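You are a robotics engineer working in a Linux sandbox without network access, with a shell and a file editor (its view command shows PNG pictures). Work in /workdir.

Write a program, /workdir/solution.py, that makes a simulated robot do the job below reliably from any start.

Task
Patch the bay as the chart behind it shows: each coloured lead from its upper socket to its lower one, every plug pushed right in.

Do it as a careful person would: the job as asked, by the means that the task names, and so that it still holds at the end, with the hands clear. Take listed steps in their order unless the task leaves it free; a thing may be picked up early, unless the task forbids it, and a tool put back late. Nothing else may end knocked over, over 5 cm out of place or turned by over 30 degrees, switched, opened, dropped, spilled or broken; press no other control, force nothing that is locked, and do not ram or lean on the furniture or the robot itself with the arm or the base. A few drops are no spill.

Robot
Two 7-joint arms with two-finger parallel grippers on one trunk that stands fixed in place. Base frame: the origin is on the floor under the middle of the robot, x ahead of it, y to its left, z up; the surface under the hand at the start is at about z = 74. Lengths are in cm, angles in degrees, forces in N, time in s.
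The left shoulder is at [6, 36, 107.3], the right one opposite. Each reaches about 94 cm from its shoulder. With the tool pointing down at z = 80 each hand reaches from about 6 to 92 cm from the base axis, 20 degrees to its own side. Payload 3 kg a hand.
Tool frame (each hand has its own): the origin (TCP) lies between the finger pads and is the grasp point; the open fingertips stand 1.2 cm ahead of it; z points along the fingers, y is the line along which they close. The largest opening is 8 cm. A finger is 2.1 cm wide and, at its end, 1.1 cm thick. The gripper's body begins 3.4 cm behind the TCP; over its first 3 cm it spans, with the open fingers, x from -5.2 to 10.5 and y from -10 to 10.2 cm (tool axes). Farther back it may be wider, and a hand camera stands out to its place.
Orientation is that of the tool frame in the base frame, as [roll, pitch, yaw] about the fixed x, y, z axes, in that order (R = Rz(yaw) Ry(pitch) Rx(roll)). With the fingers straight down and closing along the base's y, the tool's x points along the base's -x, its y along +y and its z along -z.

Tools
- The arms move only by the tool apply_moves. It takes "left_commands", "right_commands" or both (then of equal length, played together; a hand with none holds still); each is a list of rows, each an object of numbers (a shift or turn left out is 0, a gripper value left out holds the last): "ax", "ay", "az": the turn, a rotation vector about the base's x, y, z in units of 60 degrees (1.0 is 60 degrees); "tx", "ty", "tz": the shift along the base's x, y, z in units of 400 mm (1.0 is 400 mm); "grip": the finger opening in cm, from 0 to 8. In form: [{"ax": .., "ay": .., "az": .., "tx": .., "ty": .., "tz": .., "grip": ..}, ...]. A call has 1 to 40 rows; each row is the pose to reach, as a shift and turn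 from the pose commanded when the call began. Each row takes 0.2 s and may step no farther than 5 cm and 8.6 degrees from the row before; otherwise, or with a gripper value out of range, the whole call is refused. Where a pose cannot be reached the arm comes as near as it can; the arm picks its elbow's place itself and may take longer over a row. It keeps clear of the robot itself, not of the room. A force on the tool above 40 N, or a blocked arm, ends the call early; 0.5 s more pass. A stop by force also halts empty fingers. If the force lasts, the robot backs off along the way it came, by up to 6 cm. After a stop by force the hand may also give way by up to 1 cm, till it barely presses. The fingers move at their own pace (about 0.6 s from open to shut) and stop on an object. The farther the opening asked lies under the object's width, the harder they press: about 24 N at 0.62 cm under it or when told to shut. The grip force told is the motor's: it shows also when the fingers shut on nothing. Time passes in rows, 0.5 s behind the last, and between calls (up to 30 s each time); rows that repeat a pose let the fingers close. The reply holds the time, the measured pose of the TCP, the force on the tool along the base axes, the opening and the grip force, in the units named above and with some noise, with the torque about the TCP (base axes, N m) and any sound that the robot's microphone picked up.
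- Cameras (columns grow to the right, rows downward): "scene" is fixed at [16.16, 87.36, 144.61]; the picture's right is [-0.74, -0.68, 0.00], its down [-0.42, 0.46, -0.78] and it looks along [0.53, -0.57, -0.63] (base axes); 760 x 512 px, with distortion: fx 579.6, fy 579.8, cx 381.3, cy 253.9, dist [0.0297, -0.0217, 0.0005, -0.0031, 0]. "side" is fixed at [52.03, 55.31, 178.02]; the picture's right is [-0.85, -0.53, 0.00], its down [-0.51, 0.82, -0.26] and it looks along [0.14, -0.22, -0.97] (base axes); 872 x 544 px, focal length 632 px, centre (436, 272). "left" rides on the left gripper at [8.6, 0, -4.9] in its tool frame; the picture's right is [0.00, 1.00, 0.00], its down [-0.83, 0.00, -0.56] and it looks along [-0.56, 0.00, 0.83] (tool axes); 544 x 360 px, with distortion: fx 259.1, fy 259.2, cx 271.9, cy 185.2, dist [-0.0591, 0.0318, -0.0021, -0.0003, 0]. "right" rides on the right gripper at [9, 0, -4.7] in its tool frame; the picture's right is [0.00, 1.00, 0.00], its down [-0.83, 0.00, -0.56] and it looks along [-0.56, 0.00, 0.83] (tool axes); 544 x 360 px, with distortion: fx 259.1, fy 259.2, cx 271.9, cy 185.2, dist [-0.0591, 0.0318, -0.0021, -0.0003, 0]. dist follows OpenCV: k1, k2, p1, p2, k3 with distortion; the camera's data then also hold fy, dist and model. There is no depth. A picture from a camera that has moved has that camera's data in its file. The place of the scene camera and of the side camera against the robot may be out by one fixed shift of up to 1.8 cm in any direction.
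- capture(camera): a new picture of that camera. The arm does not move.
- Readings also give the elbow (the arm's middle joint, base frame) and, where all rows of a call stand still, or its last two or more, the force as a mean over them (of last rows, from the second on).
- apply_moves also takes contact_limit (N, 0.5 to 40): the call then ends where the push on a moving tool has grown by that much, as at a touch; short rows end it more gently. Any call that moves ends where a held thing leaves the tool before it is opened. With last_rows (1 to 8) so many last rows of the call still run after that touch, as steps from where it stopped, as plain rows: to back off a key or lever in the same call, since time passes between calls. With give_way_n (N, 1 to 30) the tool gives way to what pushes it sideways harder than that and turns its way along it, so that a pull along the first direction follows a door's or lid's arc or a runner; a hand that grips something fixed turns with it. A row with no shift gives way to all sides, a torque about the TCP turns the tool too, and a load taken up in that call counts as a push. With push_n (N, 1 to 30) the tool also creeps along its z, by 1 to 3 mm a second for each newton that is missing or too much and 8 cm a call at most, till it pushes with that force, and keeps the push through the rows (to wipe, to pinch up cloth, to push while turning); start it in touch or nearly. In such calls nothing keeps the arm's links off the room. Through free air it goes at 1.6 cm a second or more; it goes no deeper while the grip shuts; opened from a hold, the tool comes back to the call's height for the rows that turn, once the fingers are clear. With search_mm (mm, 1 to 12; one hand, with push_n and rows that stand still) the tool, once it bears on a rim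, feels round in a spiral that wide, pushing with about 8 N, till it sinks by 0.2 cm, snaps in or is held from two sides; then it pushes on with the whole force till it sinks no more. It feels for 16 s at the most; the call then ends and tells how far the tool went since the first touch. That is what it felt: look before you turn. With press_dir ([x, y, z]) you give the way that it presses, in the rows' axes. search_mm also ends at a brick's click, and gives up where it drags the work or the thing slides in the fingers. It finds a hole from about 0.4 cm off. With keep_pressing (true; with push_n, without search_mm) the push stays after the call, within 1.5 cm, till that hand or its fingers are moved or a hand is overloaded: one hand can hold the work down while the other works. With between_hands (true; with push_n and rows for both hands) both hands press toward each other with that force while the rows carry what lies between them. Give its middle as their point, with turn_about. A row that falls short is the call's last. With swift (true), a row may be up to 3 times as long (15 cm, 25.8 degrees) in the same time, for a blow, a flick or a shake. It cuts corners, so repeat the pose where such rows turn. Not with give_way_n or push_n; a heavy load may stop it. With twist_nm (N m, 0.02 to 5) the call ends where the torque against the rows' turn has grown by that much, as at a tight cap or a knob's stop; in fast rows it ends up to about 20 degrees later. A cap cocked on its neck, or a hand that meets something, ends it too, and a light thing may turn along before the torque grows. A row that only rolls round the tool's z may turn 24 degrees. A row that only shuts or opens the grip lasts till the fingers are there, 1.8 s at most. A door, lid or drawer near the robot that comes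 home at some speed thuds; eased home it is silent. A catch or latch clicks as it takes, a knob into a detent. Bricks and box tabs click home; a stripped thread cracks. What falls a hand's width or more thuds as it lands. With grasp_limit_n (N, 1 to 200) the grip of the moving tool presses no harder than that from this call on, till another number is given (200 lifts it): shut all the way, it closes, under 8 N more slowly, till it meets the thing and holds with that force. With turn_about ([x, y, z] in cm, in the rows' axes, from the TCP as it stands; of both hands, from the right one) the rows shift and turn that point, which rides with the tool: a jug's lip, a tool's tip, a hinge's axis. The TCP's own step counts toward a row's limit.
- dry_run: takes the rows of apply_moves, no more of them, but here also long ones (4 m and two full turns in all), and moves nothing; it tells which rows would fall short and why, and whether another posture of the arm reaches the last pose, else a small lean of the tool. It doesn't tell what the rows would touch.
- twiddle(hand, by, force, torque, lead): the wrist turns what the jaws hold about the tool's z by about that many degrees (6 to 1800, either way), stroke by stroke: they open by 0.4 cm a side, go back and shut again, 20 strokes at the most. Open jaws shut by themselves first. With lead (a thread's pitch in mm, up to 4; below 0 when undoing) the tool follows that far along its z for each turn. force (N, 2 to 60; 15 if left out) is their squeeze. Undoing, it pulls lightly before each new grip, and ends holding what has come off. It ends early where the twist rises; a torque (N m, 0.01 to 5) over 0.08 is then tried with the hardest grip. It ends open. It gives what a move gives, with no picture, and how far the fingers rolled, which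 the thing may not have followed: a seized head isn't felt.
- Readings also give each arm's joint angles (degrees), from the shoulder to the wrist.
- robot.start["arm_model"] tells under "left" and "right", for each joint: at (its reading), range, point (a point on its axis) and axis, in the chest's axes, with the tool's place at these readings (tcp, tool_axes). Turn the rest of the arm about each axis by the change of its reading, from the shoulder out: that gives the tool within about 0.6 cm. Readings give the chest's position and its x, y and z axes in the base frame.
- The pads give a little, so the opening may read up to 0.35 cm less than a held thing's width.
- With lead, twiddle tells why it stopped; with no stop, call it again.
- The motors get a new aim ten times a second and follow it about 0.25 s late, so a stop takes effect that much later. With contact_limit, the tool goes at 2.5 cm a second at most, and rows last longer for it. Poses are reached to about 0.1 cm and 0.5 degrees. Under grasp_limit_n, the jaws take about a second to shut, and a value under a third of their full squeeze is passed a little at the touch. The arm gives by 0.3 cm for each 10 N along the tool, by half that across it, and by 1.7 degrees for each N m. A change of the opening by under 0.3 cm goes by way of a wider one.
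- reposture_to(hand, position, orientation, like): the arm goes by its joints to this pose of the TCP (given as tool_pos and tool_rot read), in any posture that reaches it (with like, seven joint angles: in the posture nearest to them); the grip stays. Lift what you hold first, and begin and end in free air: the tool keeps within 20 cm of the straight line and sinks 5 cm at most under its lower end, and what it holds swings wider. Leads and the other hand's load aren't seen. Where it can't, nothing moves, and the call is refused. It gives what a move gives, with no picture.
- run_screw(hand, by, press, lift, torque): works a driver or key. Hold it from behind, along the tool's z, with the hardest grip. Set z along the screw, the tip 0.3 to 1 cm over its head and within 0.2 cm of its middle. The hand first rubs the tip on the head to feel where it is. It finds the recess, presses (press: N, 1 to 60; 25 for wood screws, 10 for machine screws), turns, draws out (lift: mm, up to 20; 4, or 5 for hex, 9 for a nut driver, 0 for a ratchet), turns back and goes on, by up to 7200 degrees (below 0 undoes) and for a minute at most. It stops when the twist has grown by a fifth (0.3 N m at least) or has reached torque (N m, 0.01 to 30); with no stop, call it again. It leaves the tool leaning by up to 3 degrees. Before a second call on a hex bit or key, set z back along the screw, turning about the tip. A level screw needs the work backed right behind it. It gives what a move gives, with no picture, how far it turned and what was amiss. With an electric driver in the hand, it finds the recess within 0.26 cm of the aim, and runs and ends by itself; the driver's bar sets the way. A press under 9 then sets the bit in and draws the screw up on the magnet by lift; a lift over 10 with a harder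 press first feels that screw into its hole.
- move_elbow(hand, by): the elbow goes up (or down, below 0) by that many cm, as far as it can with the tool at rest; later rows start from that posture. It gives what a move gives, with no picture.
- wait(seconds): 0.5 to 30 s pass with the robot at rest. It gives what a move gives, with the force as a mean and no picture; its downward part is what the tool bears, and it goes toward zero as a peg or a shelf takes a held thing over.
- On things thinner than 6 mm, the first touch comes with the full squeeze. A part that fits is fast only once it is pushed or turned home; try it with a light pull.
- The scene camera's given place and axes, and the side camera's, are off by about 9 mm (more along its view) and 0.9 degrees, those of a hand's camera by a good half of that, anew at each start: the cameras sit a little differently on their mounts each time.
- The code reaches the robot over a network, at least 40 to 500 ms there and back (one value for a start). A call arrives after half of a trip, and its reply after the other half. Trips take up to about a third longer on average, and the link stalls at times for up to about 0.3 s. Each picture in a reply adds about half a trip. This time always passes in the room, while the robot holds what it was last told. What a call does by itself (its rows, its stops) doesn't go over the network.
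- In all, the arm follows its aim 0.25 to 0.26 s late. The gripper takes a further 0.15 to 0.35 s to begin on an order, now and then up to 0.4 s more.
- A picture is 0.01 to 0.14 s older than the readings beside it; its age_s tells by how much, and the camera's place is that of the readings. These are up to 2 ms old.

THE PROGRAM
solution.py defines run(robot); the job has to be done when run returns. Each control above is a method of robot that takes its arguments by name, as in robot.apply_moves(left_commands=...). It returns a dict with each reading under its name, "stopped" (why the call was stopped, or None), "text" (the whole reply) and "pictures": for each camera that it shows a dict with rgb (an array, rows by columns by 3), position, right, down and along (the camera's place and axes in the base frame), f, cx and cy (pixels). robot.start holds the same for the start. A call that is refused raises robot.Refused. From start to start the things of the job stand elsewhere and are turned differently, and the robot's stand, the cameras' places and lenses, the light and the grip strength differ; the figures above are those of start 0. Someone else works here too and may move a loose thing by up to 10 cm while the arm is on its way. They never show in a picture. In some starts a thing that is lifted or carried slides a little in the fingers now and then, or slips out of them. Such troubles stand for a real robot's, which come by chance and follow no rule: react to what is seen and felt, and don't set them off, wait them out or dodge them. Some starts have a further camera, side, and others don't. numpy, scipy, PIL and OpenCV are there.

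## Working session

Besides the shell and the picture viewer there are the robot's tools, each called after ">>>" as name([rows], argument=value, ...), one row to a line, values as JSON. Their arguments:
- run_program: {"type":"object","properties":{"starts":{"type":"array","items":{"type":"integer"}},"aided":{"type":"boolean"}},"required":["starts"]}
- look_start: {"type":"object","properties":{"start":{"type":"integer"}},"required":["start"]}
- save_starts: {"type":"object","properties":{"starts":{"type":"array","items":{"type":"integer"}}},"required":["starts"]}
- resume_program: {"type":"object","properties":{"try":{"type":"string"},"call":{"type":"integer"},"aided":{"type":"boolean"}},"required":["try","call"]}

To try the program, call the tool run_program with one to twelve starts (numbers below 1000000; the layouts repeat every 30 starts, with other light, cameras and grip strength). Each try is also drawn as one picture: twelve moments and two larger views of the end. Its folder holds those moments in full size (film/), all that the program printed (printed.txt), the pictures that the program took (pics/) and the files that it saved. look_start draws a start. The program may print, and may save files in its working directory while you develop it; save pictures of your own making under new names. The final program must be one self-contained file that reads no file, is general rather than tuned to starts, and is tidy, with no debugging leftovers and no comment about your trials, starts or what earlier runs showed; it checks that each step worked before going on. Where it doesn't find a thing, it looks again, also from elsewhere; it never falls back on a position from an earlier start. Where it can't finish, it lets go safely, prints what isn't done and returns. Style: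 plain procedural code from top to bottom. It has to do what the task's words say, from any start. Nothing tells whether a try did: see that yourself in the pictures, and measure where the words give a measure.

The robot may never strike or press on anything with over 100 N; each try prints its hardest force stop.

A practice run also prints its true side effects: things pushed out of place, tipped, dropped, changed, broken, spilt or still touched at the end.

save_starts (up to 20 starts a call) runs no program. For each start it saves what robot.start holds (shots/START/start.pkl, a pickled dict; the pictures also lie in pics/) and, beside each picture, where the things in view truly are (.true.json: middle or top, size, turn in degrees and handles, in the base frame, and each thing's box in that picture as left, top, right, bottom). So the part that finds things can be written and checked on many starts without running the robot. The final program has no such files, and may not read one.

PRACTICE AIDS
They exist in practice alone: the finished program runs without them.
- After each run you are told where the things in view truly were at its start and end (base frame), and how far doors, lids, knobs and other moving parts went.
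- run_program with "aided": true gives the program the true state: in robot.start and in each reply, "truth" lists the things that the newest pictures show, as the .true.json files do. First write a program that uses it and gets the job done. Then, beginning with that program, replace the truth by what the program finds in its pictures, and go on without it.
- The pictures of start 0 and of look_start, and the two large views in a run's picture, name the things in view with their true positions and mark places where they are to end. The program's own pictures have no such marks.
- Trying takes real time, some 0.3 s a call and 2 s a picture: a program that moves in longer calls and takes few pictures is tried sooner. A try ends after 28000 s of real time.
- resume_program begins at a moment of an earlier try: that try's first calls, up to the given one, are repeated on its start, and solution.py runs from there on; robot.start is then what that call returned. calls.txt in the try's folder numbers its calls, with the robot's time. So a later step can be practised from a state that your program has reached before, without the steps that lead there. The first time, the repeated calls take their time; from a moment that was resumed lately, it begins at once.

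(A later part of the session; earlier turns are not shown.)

View /workdir/tmp/v.png

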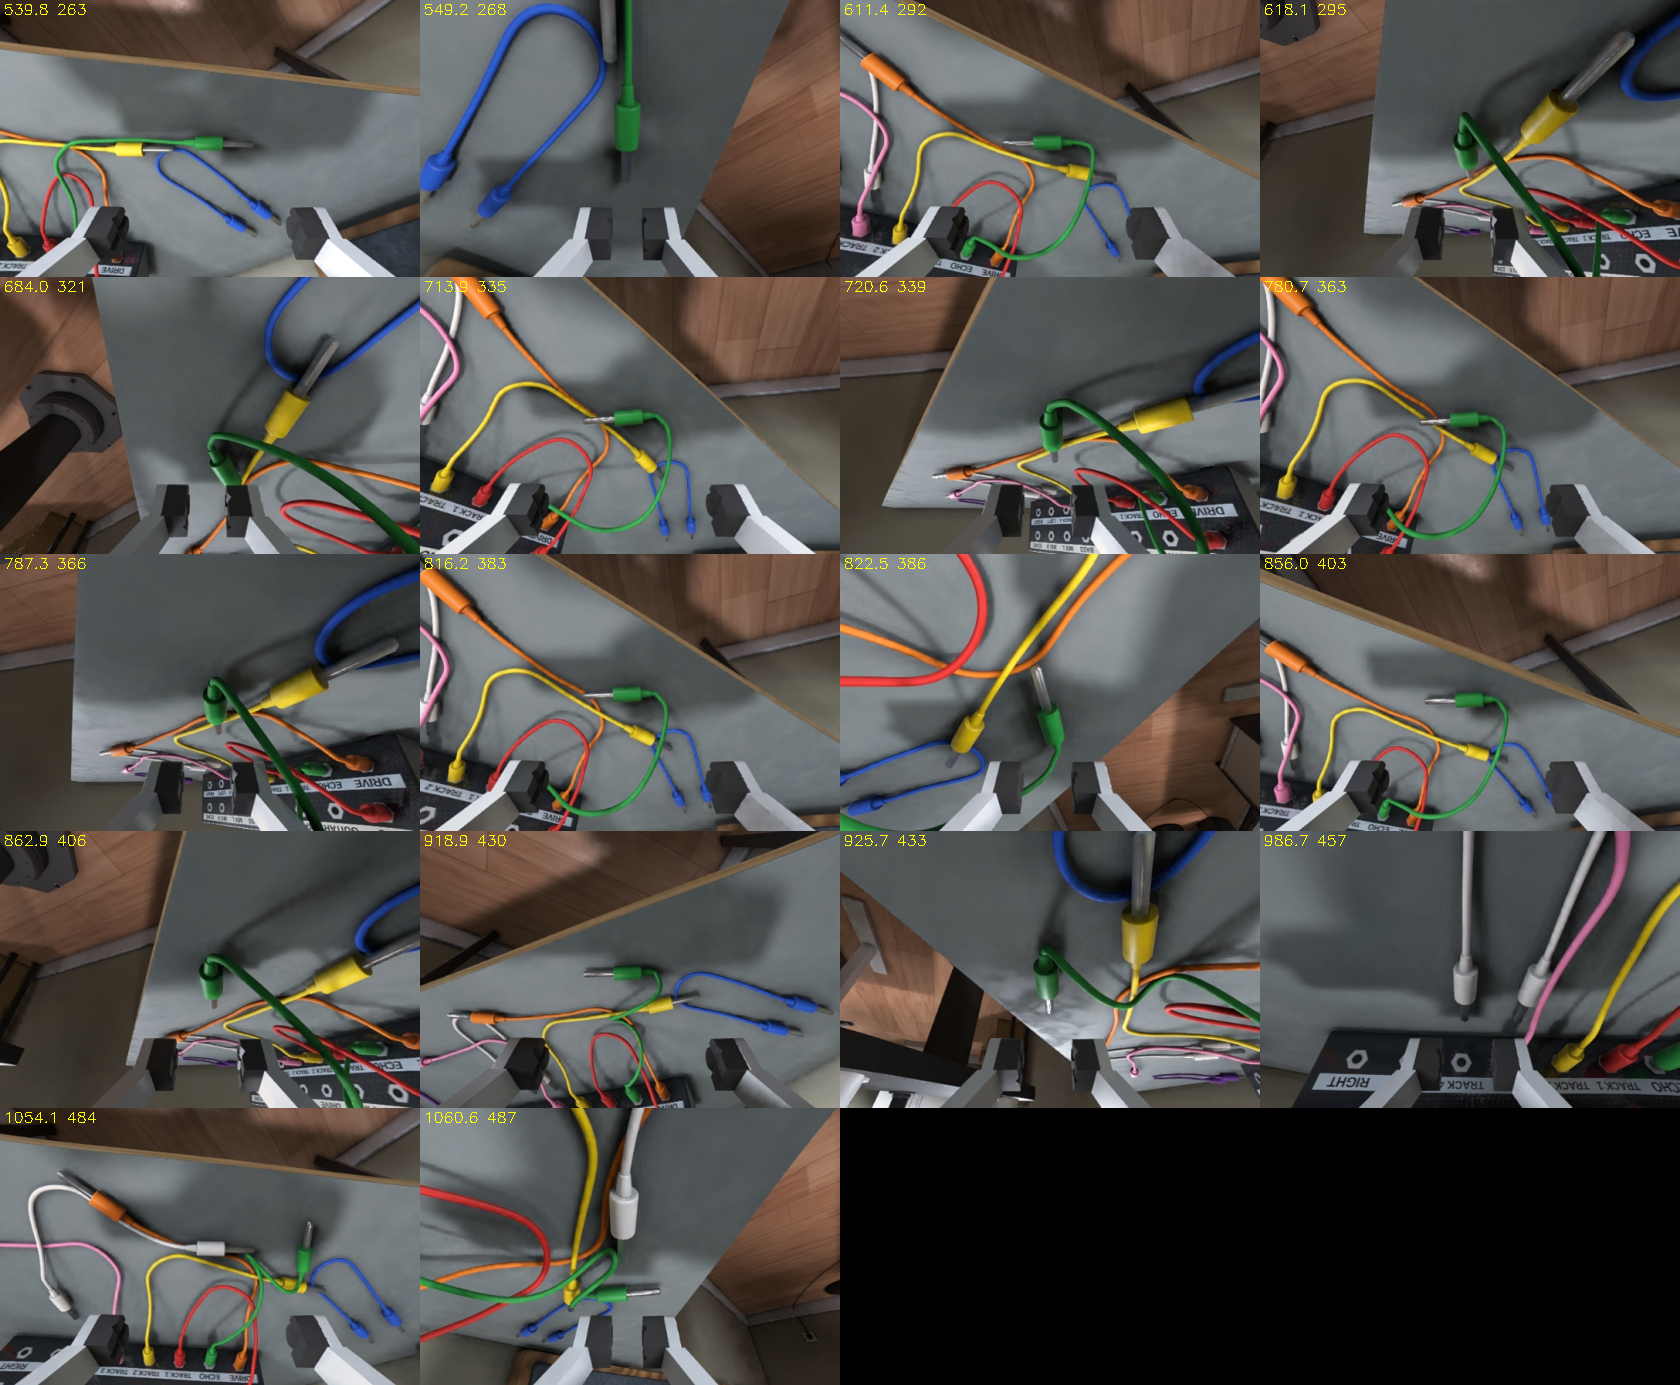

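```bash
cd /workdir; cmp solution.py keep/final_v8.py && echo same; wc -l solution.py; ls; ls tmp | head -80
```

```text
same
1253 solution.py
__pycache__
keep
pics
runs
shots
solution.py
start0
tmp
build.py
c1.txt
c2.txt
cal.pkl
chk.py
chk2.py
cmp.py
core.py
cr.py
cs.py
data.py
dec.py
dev.py
e1.py
e2.py
e3.py
ends.py
first
first.py
fl.py
fr.txt
fz.py
geo.py
hp.py
hp2.py
kin.py
late.py
lg.sh
lib0.py
mk.sh
mont.py
off.py
p1.py
p10.py
p2.py
p3.py
p4.py
p5.py
p6.py
p7.py
p8.py
p9.py
pc.py
pl2.py
pl3.py
plans.py
pt.py
second.py
see0.py
sheet.py
sheet0.png
sheet1.png
sheet2.png
sheet2.py
sheet3.png
sheet4.png
side0.png
side1.png
sm.sh
src.py
src_v1.py
src_v2.py
src_v3.py
src_v4.py
src_v5.py
src_v6.py
src_v7.py
src_v8.py
sv.py
t1.py
t10.py
t2.py
t3.py
t4.py
t5.py
t6.py
t7.py
t8.py
t9.py
t_bay.py
```

```bash
cd /workdir; sed -n 1,520p solution.py
```

```text
"""Patch the bay as its chart shows, with the left hand and its camera.

Lengths are in cm and angles in degrees. Once the bay is found, places are given in its frame:
the origin is on the table under the middle of its face, x points into it, y left and z up.
A hand pose is (x, y, z, yaw, tilt); with a positive tilt the fingers lean forward.
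A plug pose is (x, y, z, yaw, pitch), taken at the middle of the barrel.
"""
import functools
import itertools
from types import SimpleNamespace

import cv2
import numpy as np
from scipy import ndimage
from scipy.optimize import least_squares, linear_sum_assignment
from scipy.sparse.csgraph import connected_components, dijkstra
from scipy.spatial.distance import cdist
from scipy.spatial.transform import Rotation

# The bay: sockets 0 to 7 are the lower row from left to right, 8 to 15 the upper row.
COLUMNS, SPACING, BAY_HALF_WIDTH, BAY_HEIGHT = 8, 4.2, 17.8, 10
SOCKETS = np.array([(0, (3.5 - column) * SPACING, z) for z in (2.8, 7.0) for column in range(COLUMNS)])

# A plug: the pin, the barrel that is held, and the thinner relief where the cable leaves.
PIN, BARREL, RELIEF, RADIUS = 3.0, 2.6, 1.0, 0.7
TIP = BARREL / 2 + PIN
LEAD = 32.5  # from the middle of one barrel to that of the other
SWEEP = 14.5  # how far to the side of its socket a half plugged lead's far plug is laid

# The hand: its camera in the tool frame, and the TCP's x where the fingertips have a plug home.
CAMERA = np.array([8.6, 0, -4.9])
PUSH_TILT, HOME = 27, -4.02

# Camera places and tilts that cover the table, and the grid on which it is mapped.
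STATIONS = [((-25, 28, 32), -6), ((-20, 14, 32), -14), ((-25, 0, 32), -6), ((-20, -14, 32), -14),
            ((-25, -28, 32), -6)]
CELL, MAP_CORNER, MAP_SHAPE = 0.25, np.array([-50, -70]), (300, 560)

UP = np.array([0, 0, 1.0])
rng = np.random.default_rng(0)


# ---------------------------------------------------------------- geometry

def wrap(angle):
    return (angle + 180) % 360 - 180


def direction(yaw, pitch=0):
    yaw, pitch = np.broadcast_arrays(np.radians(yaw), np.radians(pitch))
    return np.stack([np.cos(yaw) * np.cos(pitch), np.sin(yaw) * np.cos(pitch), np.sin(pitch)], -1)


def about_z(yaw):
    return Rotation.from_euler('z', yaw, degrees=True)


def turn_of(pose):
    return Rotation.from_euler('ZY', [pose[3], 180 - pose[4]], degrees=True)


def hand_pose(position, yaw, tilt):
    """A hand pose with its yaw put into the range that the wrist can turn through."""
    return np.r_[position, wrap(yaw + 35) - 35, tilt]


def shifted(pose, shift):
    return pose + np.r_[shift, 0, 0]


def disc(diameter):
    size = int(diameter) | 1
    return cv2.getStructuringElement(cv2.MORPH_ELLIPSE, (size, size))


# ---------------------------------------------------------------- moving

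def take_reading(job, reply):
    to_bay = about_z(-job.bay[3])
    job.reply = reply
    job.turn = to_bay * Rotation.from_euler('xyz', reply['left_tool_rot'], degrees=True)
    yaw, _, pitch = job.turn.as_euler('ZXY', degrees=True)
    position = to_bay.apply(reply['left_tool_pos'] - job.bay[:3])
    job.pose = np.r_[position, job.pose[3] + wrap(yaw - job.pose[3]), wrap(180 - pitch)]


def row(job, shift=(0, 0, 0), turn=(0, 0, 0), **grip):
    shift, turn = about_z(job.bay[3]).apply(np.array([shift, turn], float))
    return dict(zip(('tx', 'ty', 'tz', 'ax', 'ay', 'az'), np.r_[shift / 40, turn / 60].tolist()), **grip)


def play(job, rows, **options):
    """Run the rows with the left hand; true if they ran to their end."""
    try:
        take_reading(job, job.robot.apply_moves(left_commands=rows, **options))
    except job.robot.Refused:
        return False
    return not job.reply['stopped']


def move(job, *poses, step=3.5, grip=None, **options):
    """Move in straight lines through the poses; true if the last one was reached."""
    askew = (turn_of(job.pose) * job.turn.inv()).as_rotvec(degrees=True)
    if np.linalg.norm(askew) > 4:
        play(job, [row(job, turn=askew * part) for part in np.linspace(0, 1, 12)])
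    path, last = [], job.pose
    for pose in poses:
        count = max(np.linalg.norm(pose[:3] - last[:3]) / step, np.linalg.norm(pose[3:] - last[3:]) / 7)
        path += list(np.linspace(last, pose, int(count) + 2)[1:])
        last = pose
    fingers = {} if grip is None else {'grip': grip}
    for first in range(0, len(path), 24):
        part = path[first:first + 24]
        rows = [row(job, pose[:3] - job.pose[:3], (turn_of(pose) * job.turn.inv()).as_rotvec(degrees=True), **fingers)
                for pose in part]
        if not play(job, rows, **options):
            return False
        if np.linalg.norm(job.pose[:3] - part[-1][:3]) > 0.8 or np.linalg.norm(job.pose[3:] - part[-1][3:]) > 1.5:
            return False
    return True


def feel(job, *poses, limit=6, step=0.4):
    """Move slowly, and stop at a touch."""
    return move(job, *poses, step=step, contact_limit=limit)


def carry(job, *poses):
    """Move with a lead in the hand, and stop if it catches: a hard pull would shift the bay."""
    return feel(job, *poses, limit=5, step=1.5)


def set_grip(job, opening):
    play(job, [row(job, grip=min(opening, 8))])
    return job.reply['left_opening']


def withdraw(job):
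    """Take the empty hand straight up out of the leads, and then back from the bay."""
    low = job.pose
    if low[2] < 20:
        high = np.r_[min(low[0], -9), np.clip(low[1], -30, 30), 22, low[3:]]
        move(job, np.r_[low[:2], max(low[2], 12), low[3:]], high, step=2.5)


# ---------------------------------------------------------------- pictures

def capture(job):
    return job.robot.capture(camera='left')['pictures']['left']


def camera_at(eye, yaw, tilt):
    pose = hand_pose(eye, yaw, tilt)
    return shifted(pose, -turn_of(pose).apply(CAMERA))


def look(job, eye, yaw, tilt):
    pose = camera_at(eye, yaw, tilt)
    move(job, pose, pose, grip=8)
    return capture(job)


def placed(view, bay, mount):
    """The view in the bay's frame, corrected for how the camera sits on its mount."""
    axes = np.column_stack([view['right'], view['down'], view['along']])
    to_bay = about_z(-bay[3]).as_matrix()
    right, down, along = (to_bay @ axes @ Rotation.from_rotvec(mount[3:], degrees=True).as_matrix()).T
    position = to_bay @ (view['position'] + axes @ mount[:3] - bay[:3])
    return dict(view, position=position, right=right, down=down, along=along)


def project(view, points):
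    offset = points - view['position']
    depth = np.maximum(offset @ view['along'], 1e-3)
    x, y = offset @ view['right'] / depth, offset @ view['down'] / depth
    k1, k2, p1, p2, k3 = view['dist']
    r = np.minimum(x * x + y * y, 2.5)
    gain = 1 + r * (k1 + r * (k2 + r * k3))
    return np.stack([view['cx'] + view['f'] * (x * gain + 2 * p1 * x * y + p2 * (r + 2 * x * x)),
                     view['cy'] + view['fy'] * (y * gain + p1 * (r + 2 * y * y) + 2 * p2 * x * y)], -1)


def rays(view, pixels):
    lens = np.array([[view['f'], 0, view['cx']], [0, view['fy'], view['cy']], [0, 0, 1.0]])
    flat = cv2.undistortPoints(np.array(pixels, float)[:, None], lens, np.array(view['dist'], float))[:, 0]
    return flat[:, :1] * view['right'] + flat[:, 1:] * view['down'] + view['along']


def in_sight(view, pixels, margin=3):
    """Which pixels lie in the picture and are not hidden by the open fingers."""
    height, width = view['rgb'].shape[:2]
    u, v = pixels[..., 0], pixels[..., 1]
    fingers = (v > view['cy'] + 0.27 * view['f'] - margin) & (abs(u - view['cx']) > 0.3 * view['f'] - margin)
    return (u > margin) & (u < width - margin) & (v > margin) & (v < height - margin) & ~fingers


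def sample(image, pixels):
    return cv2.remap(image, pixels.astype(np.float32), None, cv2.INTER_LINEAR)


def match(image, template):
    """The correlation with the template about each pixel; the grain keeps blank areas near zero."""
    grainy = (image + rng.normal(size=image.shape)).astype(np.float32)
    return np.pad(cv2.matchTemplate(grainy, template.astype(np.float32), cv2.TM_CCOEFF_NORMED), len(template) // 2)


def peaks(image, size, least):
    return np.nonzero((image == ndimage.maximum_filter(image, size)) & (image > least))


# ---------------------------------------------------------------- the bay, the chart and the room

def nut_map(view, half_width, low, high, cell, scales=(1,)):
    """Flatten the view on the plane of the bay's face; tell how much each place looks like a socket."""
    y, z = np.meshgrid(np.arange(-half_width, half_width, cell), np.arange(low, high, cell))
    places = np.stack([0 * y, y, z], -1)
    flat = sample(view['rgb'].min(2).astype(np.float32), project(view, places))
    scores = []
    for scale in scales:
        half = int(1.15 * scale / cell)
        u, v = abs(np.mgrid[-half:half + 1, -half:half + 1]) * cell / scale
        inside = np.minimum(0.76 - np.maximum(u, u / 2 + 0.866 * v), np.hypot(u, v) - 0.38)
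        scores.append(match(flat, np.clip(0.5 + inside / 0.2, 0, 1)))
    return np.max(scores, 0), places


def rough_bay(picture):
    """The bay's place and yaw from one picture, by laying its pattern over what looks like sockets."""
    guess = np.r_[picture['position'] + (28, 0, -26), 0]
    view = placed(picture, guess, np.zeros(6))
    scores, places = nut_map(view, 35, -8, 18, 0.1, (0.75, 0.87, 1, 1.15, 1.33))
    nuts = places[peaks(scores, 11, 0.55)]
    marks = np.ones(view['rgb'].shape[:2], np.uint8)
    for pixel in project(view, nuts).round().astype(int).tolist():
        cv2.circle(marks, pixel, 0, 0)
    closeness = np.exp(-(cv2.distanceTransform(marks, cv2.DIST_L2, 3) / 3) ** 2)
    most, bay = 10, None
    for nut, yaw in itertools.product(nuts, range(-30, 31, 2)):
        pattern = about_z(yaw).apply(SOCKETS)
        origins = view['position'] + np.arange(0.7, 1.4, 0.01)[:, None] * (nut - view['position']) - pattern[11]
        hits = sample(closeness, project(view, origins[:, None] + pattern)).sum(1)
        if hits.max() > most:
            most, bay = hits.max(), guess + np.r_[origins[hits.argmax()], yaw]
    return bay


def open_sockets(view, reach):
    """The pixel of each empty socket that shows within reach of where it is expected."""
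    cell, found = 0.05, {}
    scores, places = nut_map(view, BAY_HALF_WIDTH + 2, -1, 11, cell)
    for socket, place in enumerate(SOCKETS):
        near = np.where(np.linalg.norm(places - place, axis=-1) < reach, scores, -1)
        i, j = np.unravel_index(near.argmax(), near.shape)
        if scores[i, j] > 0.75 and scores[i, j] == scores[i - 1:i + 2, j - 1:j + 2].max():
            fine = [(a - c) / (a - 2 * b + c) / 2 for a, b, c in (scores[i, j - 1:j + 2], scores[i - 1:i + 2, j])]
            found[socket] = project(view, places[i, j] + cell * np.r_[0, fine])
    return found


def calibrate(job, pictures):
    """Fit the bay's place and the camera's mount to the sockets seen; true if they agree."""
    def errors(x, sightings):
        misses = [project(placed(picture, x[:4], x[4:]), SOCKETS[list(seen)]) - list(seen.values())
                  for picture, seen in zip(pictures, sightings) if seen]
        return np.concatenate([miss.ravel() / 0.2 for miss in misses] + [x[4:] / 0.5])

    x = np.r_[job.bay, job.mount]
    for reach in (1.9, 1.9, 0.6):
        sightings = [open_sockets(placed(picture, x[:4], x[4:]), reach) for picture in pictures]
        fit = least_squares(errors, x, loss='soft_l1', args=(sightings,))
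        x = fit.x
    if sum(len(seen) >= 8 for seen in sightings) < 4 or np.median(abs(fit.fun)) > 2:
        return False
    job.bay, job.mount = x[:4], x[4:]
    take_reading(job, job.reply)
    return True


def find_bay(job):
    for aside, height in ((0, 100), (-12, 104), (12, 104), (0, 96)):
        job.bay = np.zeros(4)
        take_reading(job, job.reply)
        pictures = [look(job, job.shoulder + (48, aside, 0) + height * UP, 0, 15)]
        bay = rough_bay(pictures[0])
        if bay is None:
            continue
        job.bay = bay
        take_reading(job, job.reply)
        for eye, yaw, tilt in (((-20, 0, 14), 0, 32), ((-17, 14, 18), -38, 10), ((-17, -14, 18), 38, 10),
                               ((-15, 0, 22), 0, -10)):
            pictures.append(look(job, eye, yaw, tilt))
        if calibrate(job, pictures):
            return True
    return False


def chart_in(view):
    """For each upper column of the chart its lower column and its colour, or None."""
    bright = cv2.GaussianBlur(view['rgb'].max(2).astype(np.float32), (0, 0), 0.8)
    scores = []
    for radius in (4.5, 5.5, 7, 8.5, 10):
        half = int(1.5 * radius)
        scores.append(match(bright, np.clip(radius + 0.5 - np.hypot(*np.mgrid[-half:half + 1, -half:half + 1]), 0, 1)))
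    scores = np.max(scores, 0)
    i, j = peaks(scores, 9, 0.7)
    if len(i) < 2 * COLUMNS:
        return None
    sight = rays(view, np.c_[j, i])
    dots = sight[:, 1:] / sight[:, :1]
    colours = cv2.blur(view['rgb'].astype(np.float32), (5, 5))[i, j]
    rows = []
    for left, right in itertools.permutations(dots, 2):
        width, rise = left - right
        if width > max(0.2, 3 * abs(rise)):
            off = cdist(np.linspace(left, right, COLUMNS), dots)
            if off.min(1).max() < 0.04 * width:
                rows.append(off.argmin(1))
    rows.sort(key=lambda dot: -scores[i[dot], j[dot]].sum())
    for pair in itertools.combinations(rows, 2):
        lower, upper = sorted(pair, key=lambda dot: dots[dot, 1].mean())
        unlike = cdist(np.log(colours[upper] + 20), np.log(colours[lower] + 20))
        columns = linear_sum_assignment(unlike)[1]
        if not set(lower) & set(upper) and (unlike.argmin(1) == columns).all() and unlike.min(1).max() < 0.6:
            return columns, (colours[upper] + colours[lower[columns]]) / 2
    return None


def read_chart(job):
    """Lead n is the one for upper column n; job.lower holds its lower socket."""
    for eye, tilt in (((-17, 0, 23), 48), ((-21, 0, 27), 42), ((-14, 3, 22), 52), ((-19, -5, 25), 46)):
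        chart = chart_in(placed(look(job, eye, 0, tilt), job.bay, job.mount))
        if chart:
            job.lower, colours = chart[0].tolist(), chart[1]
            palest = colours[np.argmin(colours.max(1) / colours.min(1))]
            if palest.max() < 1.3 * palest.min():
                colours = colours / palest * palest.mean()
            job.palette = cv2.cvtColor(colours[None], cv2.COLOR_RGB2HSV)[0]
            return True
    return False


def bay_top(view, margin, cell, yaw):
    """The lettering along the front of the bay's top, as seen from above in axes turned by yaw."""
    x, y = np.mgrid[-2 - margin:3 + margin:cell, -10.5 - margin:10.5 + margin:cell]
    places = np.dstack([x, y, 0 * x + BAY_HEIGHT]) @ about_z(yaw).as_matrix().T
    return sample(view['rgb'].min(2).astype(np.float32), project(view, places))


def follow_bay(job, picture):
    """The bay stands loose on the table; find how far it has slid since it was first looked over."""
    job.first_view = job.first_view or placed(picture, job.bay, job.mount)
    bay = job.bay
    for margin, cell, turn in ((10.5, 0.15, 1.5), (0.6, 0.04, 0.15)):
        view, template = placed(picture, bay, job.mount), bay_top(job.first_view, 0, cell, 0)
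        yaws = turn * np.arange(-8, 9)
        scores = np.array([cv2.matchTemplate(bay_top(view, margin, cell, yaw), template, cv2.TM_CCOEFF_NORMED)
                           for yaw in yaws])
        k, i, j = np.unravel_index(scores.argmax(), scores.shape)
        bay = bay + np.r_[about_z(bay[3] + yaws[k]).apply([i * cell - margin, j * cell - margin, 0]), yaws[k]]
    slid = np.linalg.norm((bay - job.bay) * (1, 1, 1, np.radians(BAY_HALF_WIDTH)))
    if scores.max() > 0.7 and slid > 0.13:
        job.bay = bay
        take_reading(job, job.reply)


def beside_bay(points):
    return np.maximum(-points[..., 0], abs(points[..., 1]) - BAY_HALF_WIDTH)


def map_places():
    cells = np.stack(np.indices(MAP_SHAPE), -1)
    return np.dstack([MAP_CORNER + CELL * cells, np.zeros(MAP_SHAPE)])


def map_room(job):
    """Find the table by its tint. All that stands behind its front edge is to be kept clear of."""
    places = map_places()
    x, y = places[..., 0], places[..., 1]
    lit = np.zeros(places.shape, np.float32)
    for view in job.views:
        pixels = project(view, places)
        colour = sample(cv2.medianBlur(view['rgb'], 21), pixels) * in_sight(view, pixels)[..., None]
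        lit = np.where(colour.sum(2, keepdims=True) > lit.sum(2, keepdims=True), colour, lit)
    tint = np.log(lit + 5) - np.log(lit + 5).mean(2, keepdims=True)
    apron = (x > -20) & (x < 0) & (abs(y) < BAY_HALF_WIDTH + 3)
    alike = (np.linalg.norm(tint - np.median(tint[apron], 0), axis=2) < 0.06) & lit.any(2)
    parts = ndimage.label(cv2.morphologyEx((alike | apron).astype(np.uint8), cv2.MORPH_OPEN, disc(2 / CELL)))[0]
    table = (parts == np.median(parts[apron])).astype(np.uint8)
    table = ndimage.binary_fill_holes(cv2.morphologyEx(table, cv2.MORPH_CLOSE, disc(7 / CELL)))
    job.front = np.percentile(x[table], 1)
    walls = ~table & (x > job.front + 4) & ((beside_bay(places) > 3) | (x > 9))
    job.table, job.mapped_from = table, job.bay
    job.blocked = cv2.dilate(walls.astype(np.uint8), disc(4 / CELL)).astype(bool)


def to_map(job, points):
    """The points in the frame that the bay had when the room was mapped."""
    in_room = points @ about_z(-job.bay[3]).as_matrix() + job.bay[:3]
    return (in_room - job.mapped_from[:3]) @ about_z(job.mapped_from[3]).as_matrix()


def on_map(job, grid, points):
    cells = ((to_map(job, points)[..., :2] - MAP_CORNER) / CELL).round().astype(int)
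    cells = np.clip(cells, 0, np.array(MAP_SHAPE) - 1)
    return grid[cells[..., 0], cells[..., 1]]


def front_edge(job, y):
    return job.front - to_map(job, np.array([0, y, 0]))[0]


# ---------------------------------------------------------------- the leads

def hue_and_saturation(rgb):
    """The colours with the local tint of the light taken out; overexposed pixels keep their own hue."""
    smooth = cv2.GaussianBlur(rgb.astype(np.float32), (0, 0), 0.7)
    log = np.log(smooth + 6)
    tint = log - log.mean(2, keepdims=True)
    grey = np.exp(-((tint - np.median(tint, (0, 1))) ** 2).sum(2) / 0.03) + 1e-6
    local = cv2.GaussianBlur(tint * grey[..., None], (0, 0), 10) / cv2.GaussianBlur(grey, (0, 0), 10)[..., None]
    balanced = np.exp(log - np.clip(local, -0.25, 0.25)).astype(np.float32)
    hue, saturation, _ = cv2.split(cv2.cvtColor(balanced, cv2.COLOR_RGB2HSV))
    own_hue, own_saturation, value = cv2.split(cv2.cvtColor(smooth, cv2.COLOR_RGB2HSV))
    return (np.where(value > 246, own_hue, hue),
            np.where(value > 246, np.minimum(1.6 * np.minimum(saturation, own_saturation), 1), saturation))


def white_mask(rgb, saturation, per_cm):
    """How much each pixel looks like the white lead: it is brighter than the table about it, and less blue.

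    Brightness alone would miss it, or mistake the table for it, along the edge of a shadow.
    """
    smooth = cv2.GaussianBlur(rgb.astype(np.float32), (0, 0), 0.7)
    bright = smooth.max(2)
    ground = cv2.morphologyEx(bright, cv2.MORPH_CLOSE, disc(0.7 * per_cm))
    ground = cv2.morphologyEx(ground, cv2.MORPH_OPEN, disc(2.5 * per_cm)) + 2
    excess = (bright - ground) / np.maximum(np.minimum(255 - ground, 0.9 * ground), 15)
    brighter = np.clip((excess - 0.12) / 0.42, 0, 1)
    warmth = np.log(cv2.GaussianBlur(smooth, (0, 0), 0.03 * per_cm) + 6) @ (1, -0.5, -0.5)
    plain = (ndimage.maximum_filter(saturation, 5) < 0.2) & (bright < 246)
    weight = plain * (brighter < 0.3) + 1e-6
    about = [cv2.GaussianBlur(image, (0, 0), 1.2 * per_cm) for image in (warmth * weight, weight)]
    warmer = np.where(plain, np.clip((warmth - about[0] / about[1]) / 0.07, -0.3, 1.3), 0.2 * brighter)
    lit = np.clip((bright / (ndimage.minimum_filter(bright, int(2 * per_cm)) + 2) - 1.15) / 0.3, 0, 1)
    return np.clip(1.1 * brighter + 1.2 * lit * warmer - 0.3, 0, 1) * np.clip((0.24 - saturation) / 0.08, 0, 1)


def lead_masks(view, palette, distance):
    """For each lead, how much each pixel looks like it."""
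    hue, saturation = hue_and_saturation(view['rgb'])
    white = palette[:, 1] < 0.18
    off = np.array([abs(wrap(hue - h)) + 40 * np.maximum(saturation - s - 0.15, 0) for h, s, _ in palette])
    off[white] = 360
    masks = []
    for lead, (_, full, _) in enumerate(palette):
        if white[lead]:
            masks.append(white_mask(view['rgb'], saturation, view['f'] / distance))
        else:
            mine = (off.argmin(0) == lead) & (off[lead] < 28)
            masks.append(np.clip((saturation - 0.1) / (0.75 * full - 0.1), 0, 1) * mine)
    return [mask.astype(np.float32) for mask in masks]


def plug_score(view, mask, plugs, edge):
    """For each plug pose, how much more the mask holds just inside its outline than just outside."""
    middle, axis = plugs[:, :3], direction(plugs[:, 3], plugs[:, 4])
    to_eye = view['position'] - middle
    ahead = (to_eye * axis).sum(1, keepdims=True)
    aside = np.linalg.norm(to_eye - ahead * axis, axis=1, keepdims=True) + 1e-6
    facing = (to_eye - ahead * axis) / aside
    frame = np.stack([axis, facing, np.cross(axis, facing)], 1)

    def mask_at(along, radius, angle):
        local = np.stack([along, radius * np.cos(angle), radius * np.sin(angle)], -1)
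        return sample(mask, project(view, middle[:, None] + local @ frame))

    spread = np.tile(np.linspace(-0.8, 0.8, 6), (len(plugs), 1))
    ones = np.ones_like(spread)
    flank = np.arccos(np.minimum(RADIUS / aside, 1)) * ones
    rims = [np.where(end * ahead > BARREL / 2, np.pi + spread * (np.pi - flank), spread * flank) for end in (1, -1)]
    along, angle = np.hstack([spread, spread, ones, -ones]), np.hstack([flank, -flank] + rims)
    barrel = (mask_at(along * (BARREL / 2 - edge), RADIUS - edge, angle)
              - mask_at(along * (BARREL / 2 + edge), RADIUS + edge, angle))
    along, angle = 0.75 * spread - BARREL / 2 - 1.3, np.pi / 2 * ones
    tail = mask_at(along, 0, angle) - (mask_at(along, 0.6, angle) + mask_at(along, 0.6, -angle)) / 2
    return 0.8 * barrel.mean(1) + 0.2 * tail.mean(1)


def fit_plug(maps, guess, spread):
    """The plug pose near the guess that fits the masks best, resting on the table if in doubt, and its score."""
    plug, spread = np.array(guess, float), np.array(spread, float)
    for stage in range(12):
        tries = plug + spread * rng.normal(size=(400 if stage < 2 else 150, 5))
        slope = np.sin(np.radians(tries[:, 4]))
        resting = np.maximum(RADIUS + BARREL / 2 * abs(slope), 0.2 - TIP * slope)
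        tries[:, 2] = np.maximum(tries[:, 2], resting - 0.05)
        score = np.mean([plug_score(view, mask, tries, max(0.3 - 0.04 * stage, 0.14)) for view, mask in maps], 0)
        best = tries[np.argsort(0.05 * abs(tries[:, 2] - resting) + 0.002 * abs(tries[:, 4]) - score)[:12]]
        plug, spread = best.mean(0), 0.3 * spread + 0.9 * best.std(0)
    return plug, np.mean([plug_score(view, mask, plug[None], 0.2)[0] for view, mask in maps])


def nearest_maps(job, lead, point):
    maps = [(view, mask) for view, mask in job.maps[lead] if in_sight(view, project(view, point), 12)]
    return sorted(maps, key=lambda pair: np.linalg.norm(pair[0]['position'] - point))[:3]


def trace_lead(job, lead):
    """Points (x, y, z, radius) along the middle of a lead, where the views agree on it."""
    soft = [cv2.GaussianBlur(mask, (0, 0), 1.8) for _, mask in job.maps[lead]]
    heights = np.arange(0.15, 11, 0.12)
    points = [np.zeros((0, 4))]
    for number, (view, mask) in enumerate(job.maps[lead]):
        thick = cv2.distanceTransform((mask > 0.5).astype(np.uint8), cv2.DIST_L2, 3)
        i, j = np.nonzero((soft[number] > 0.42) & (thick > 1) & (thick == ndimage.maximum_filter(thick, 3)))
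        pixels = np.c_[j, i][in_sight(view, np.c_[j, i])][:20000]
        if not len(pixels):
            continue
        j, i = pixels.T
        sight = rays(view, pixels)
```

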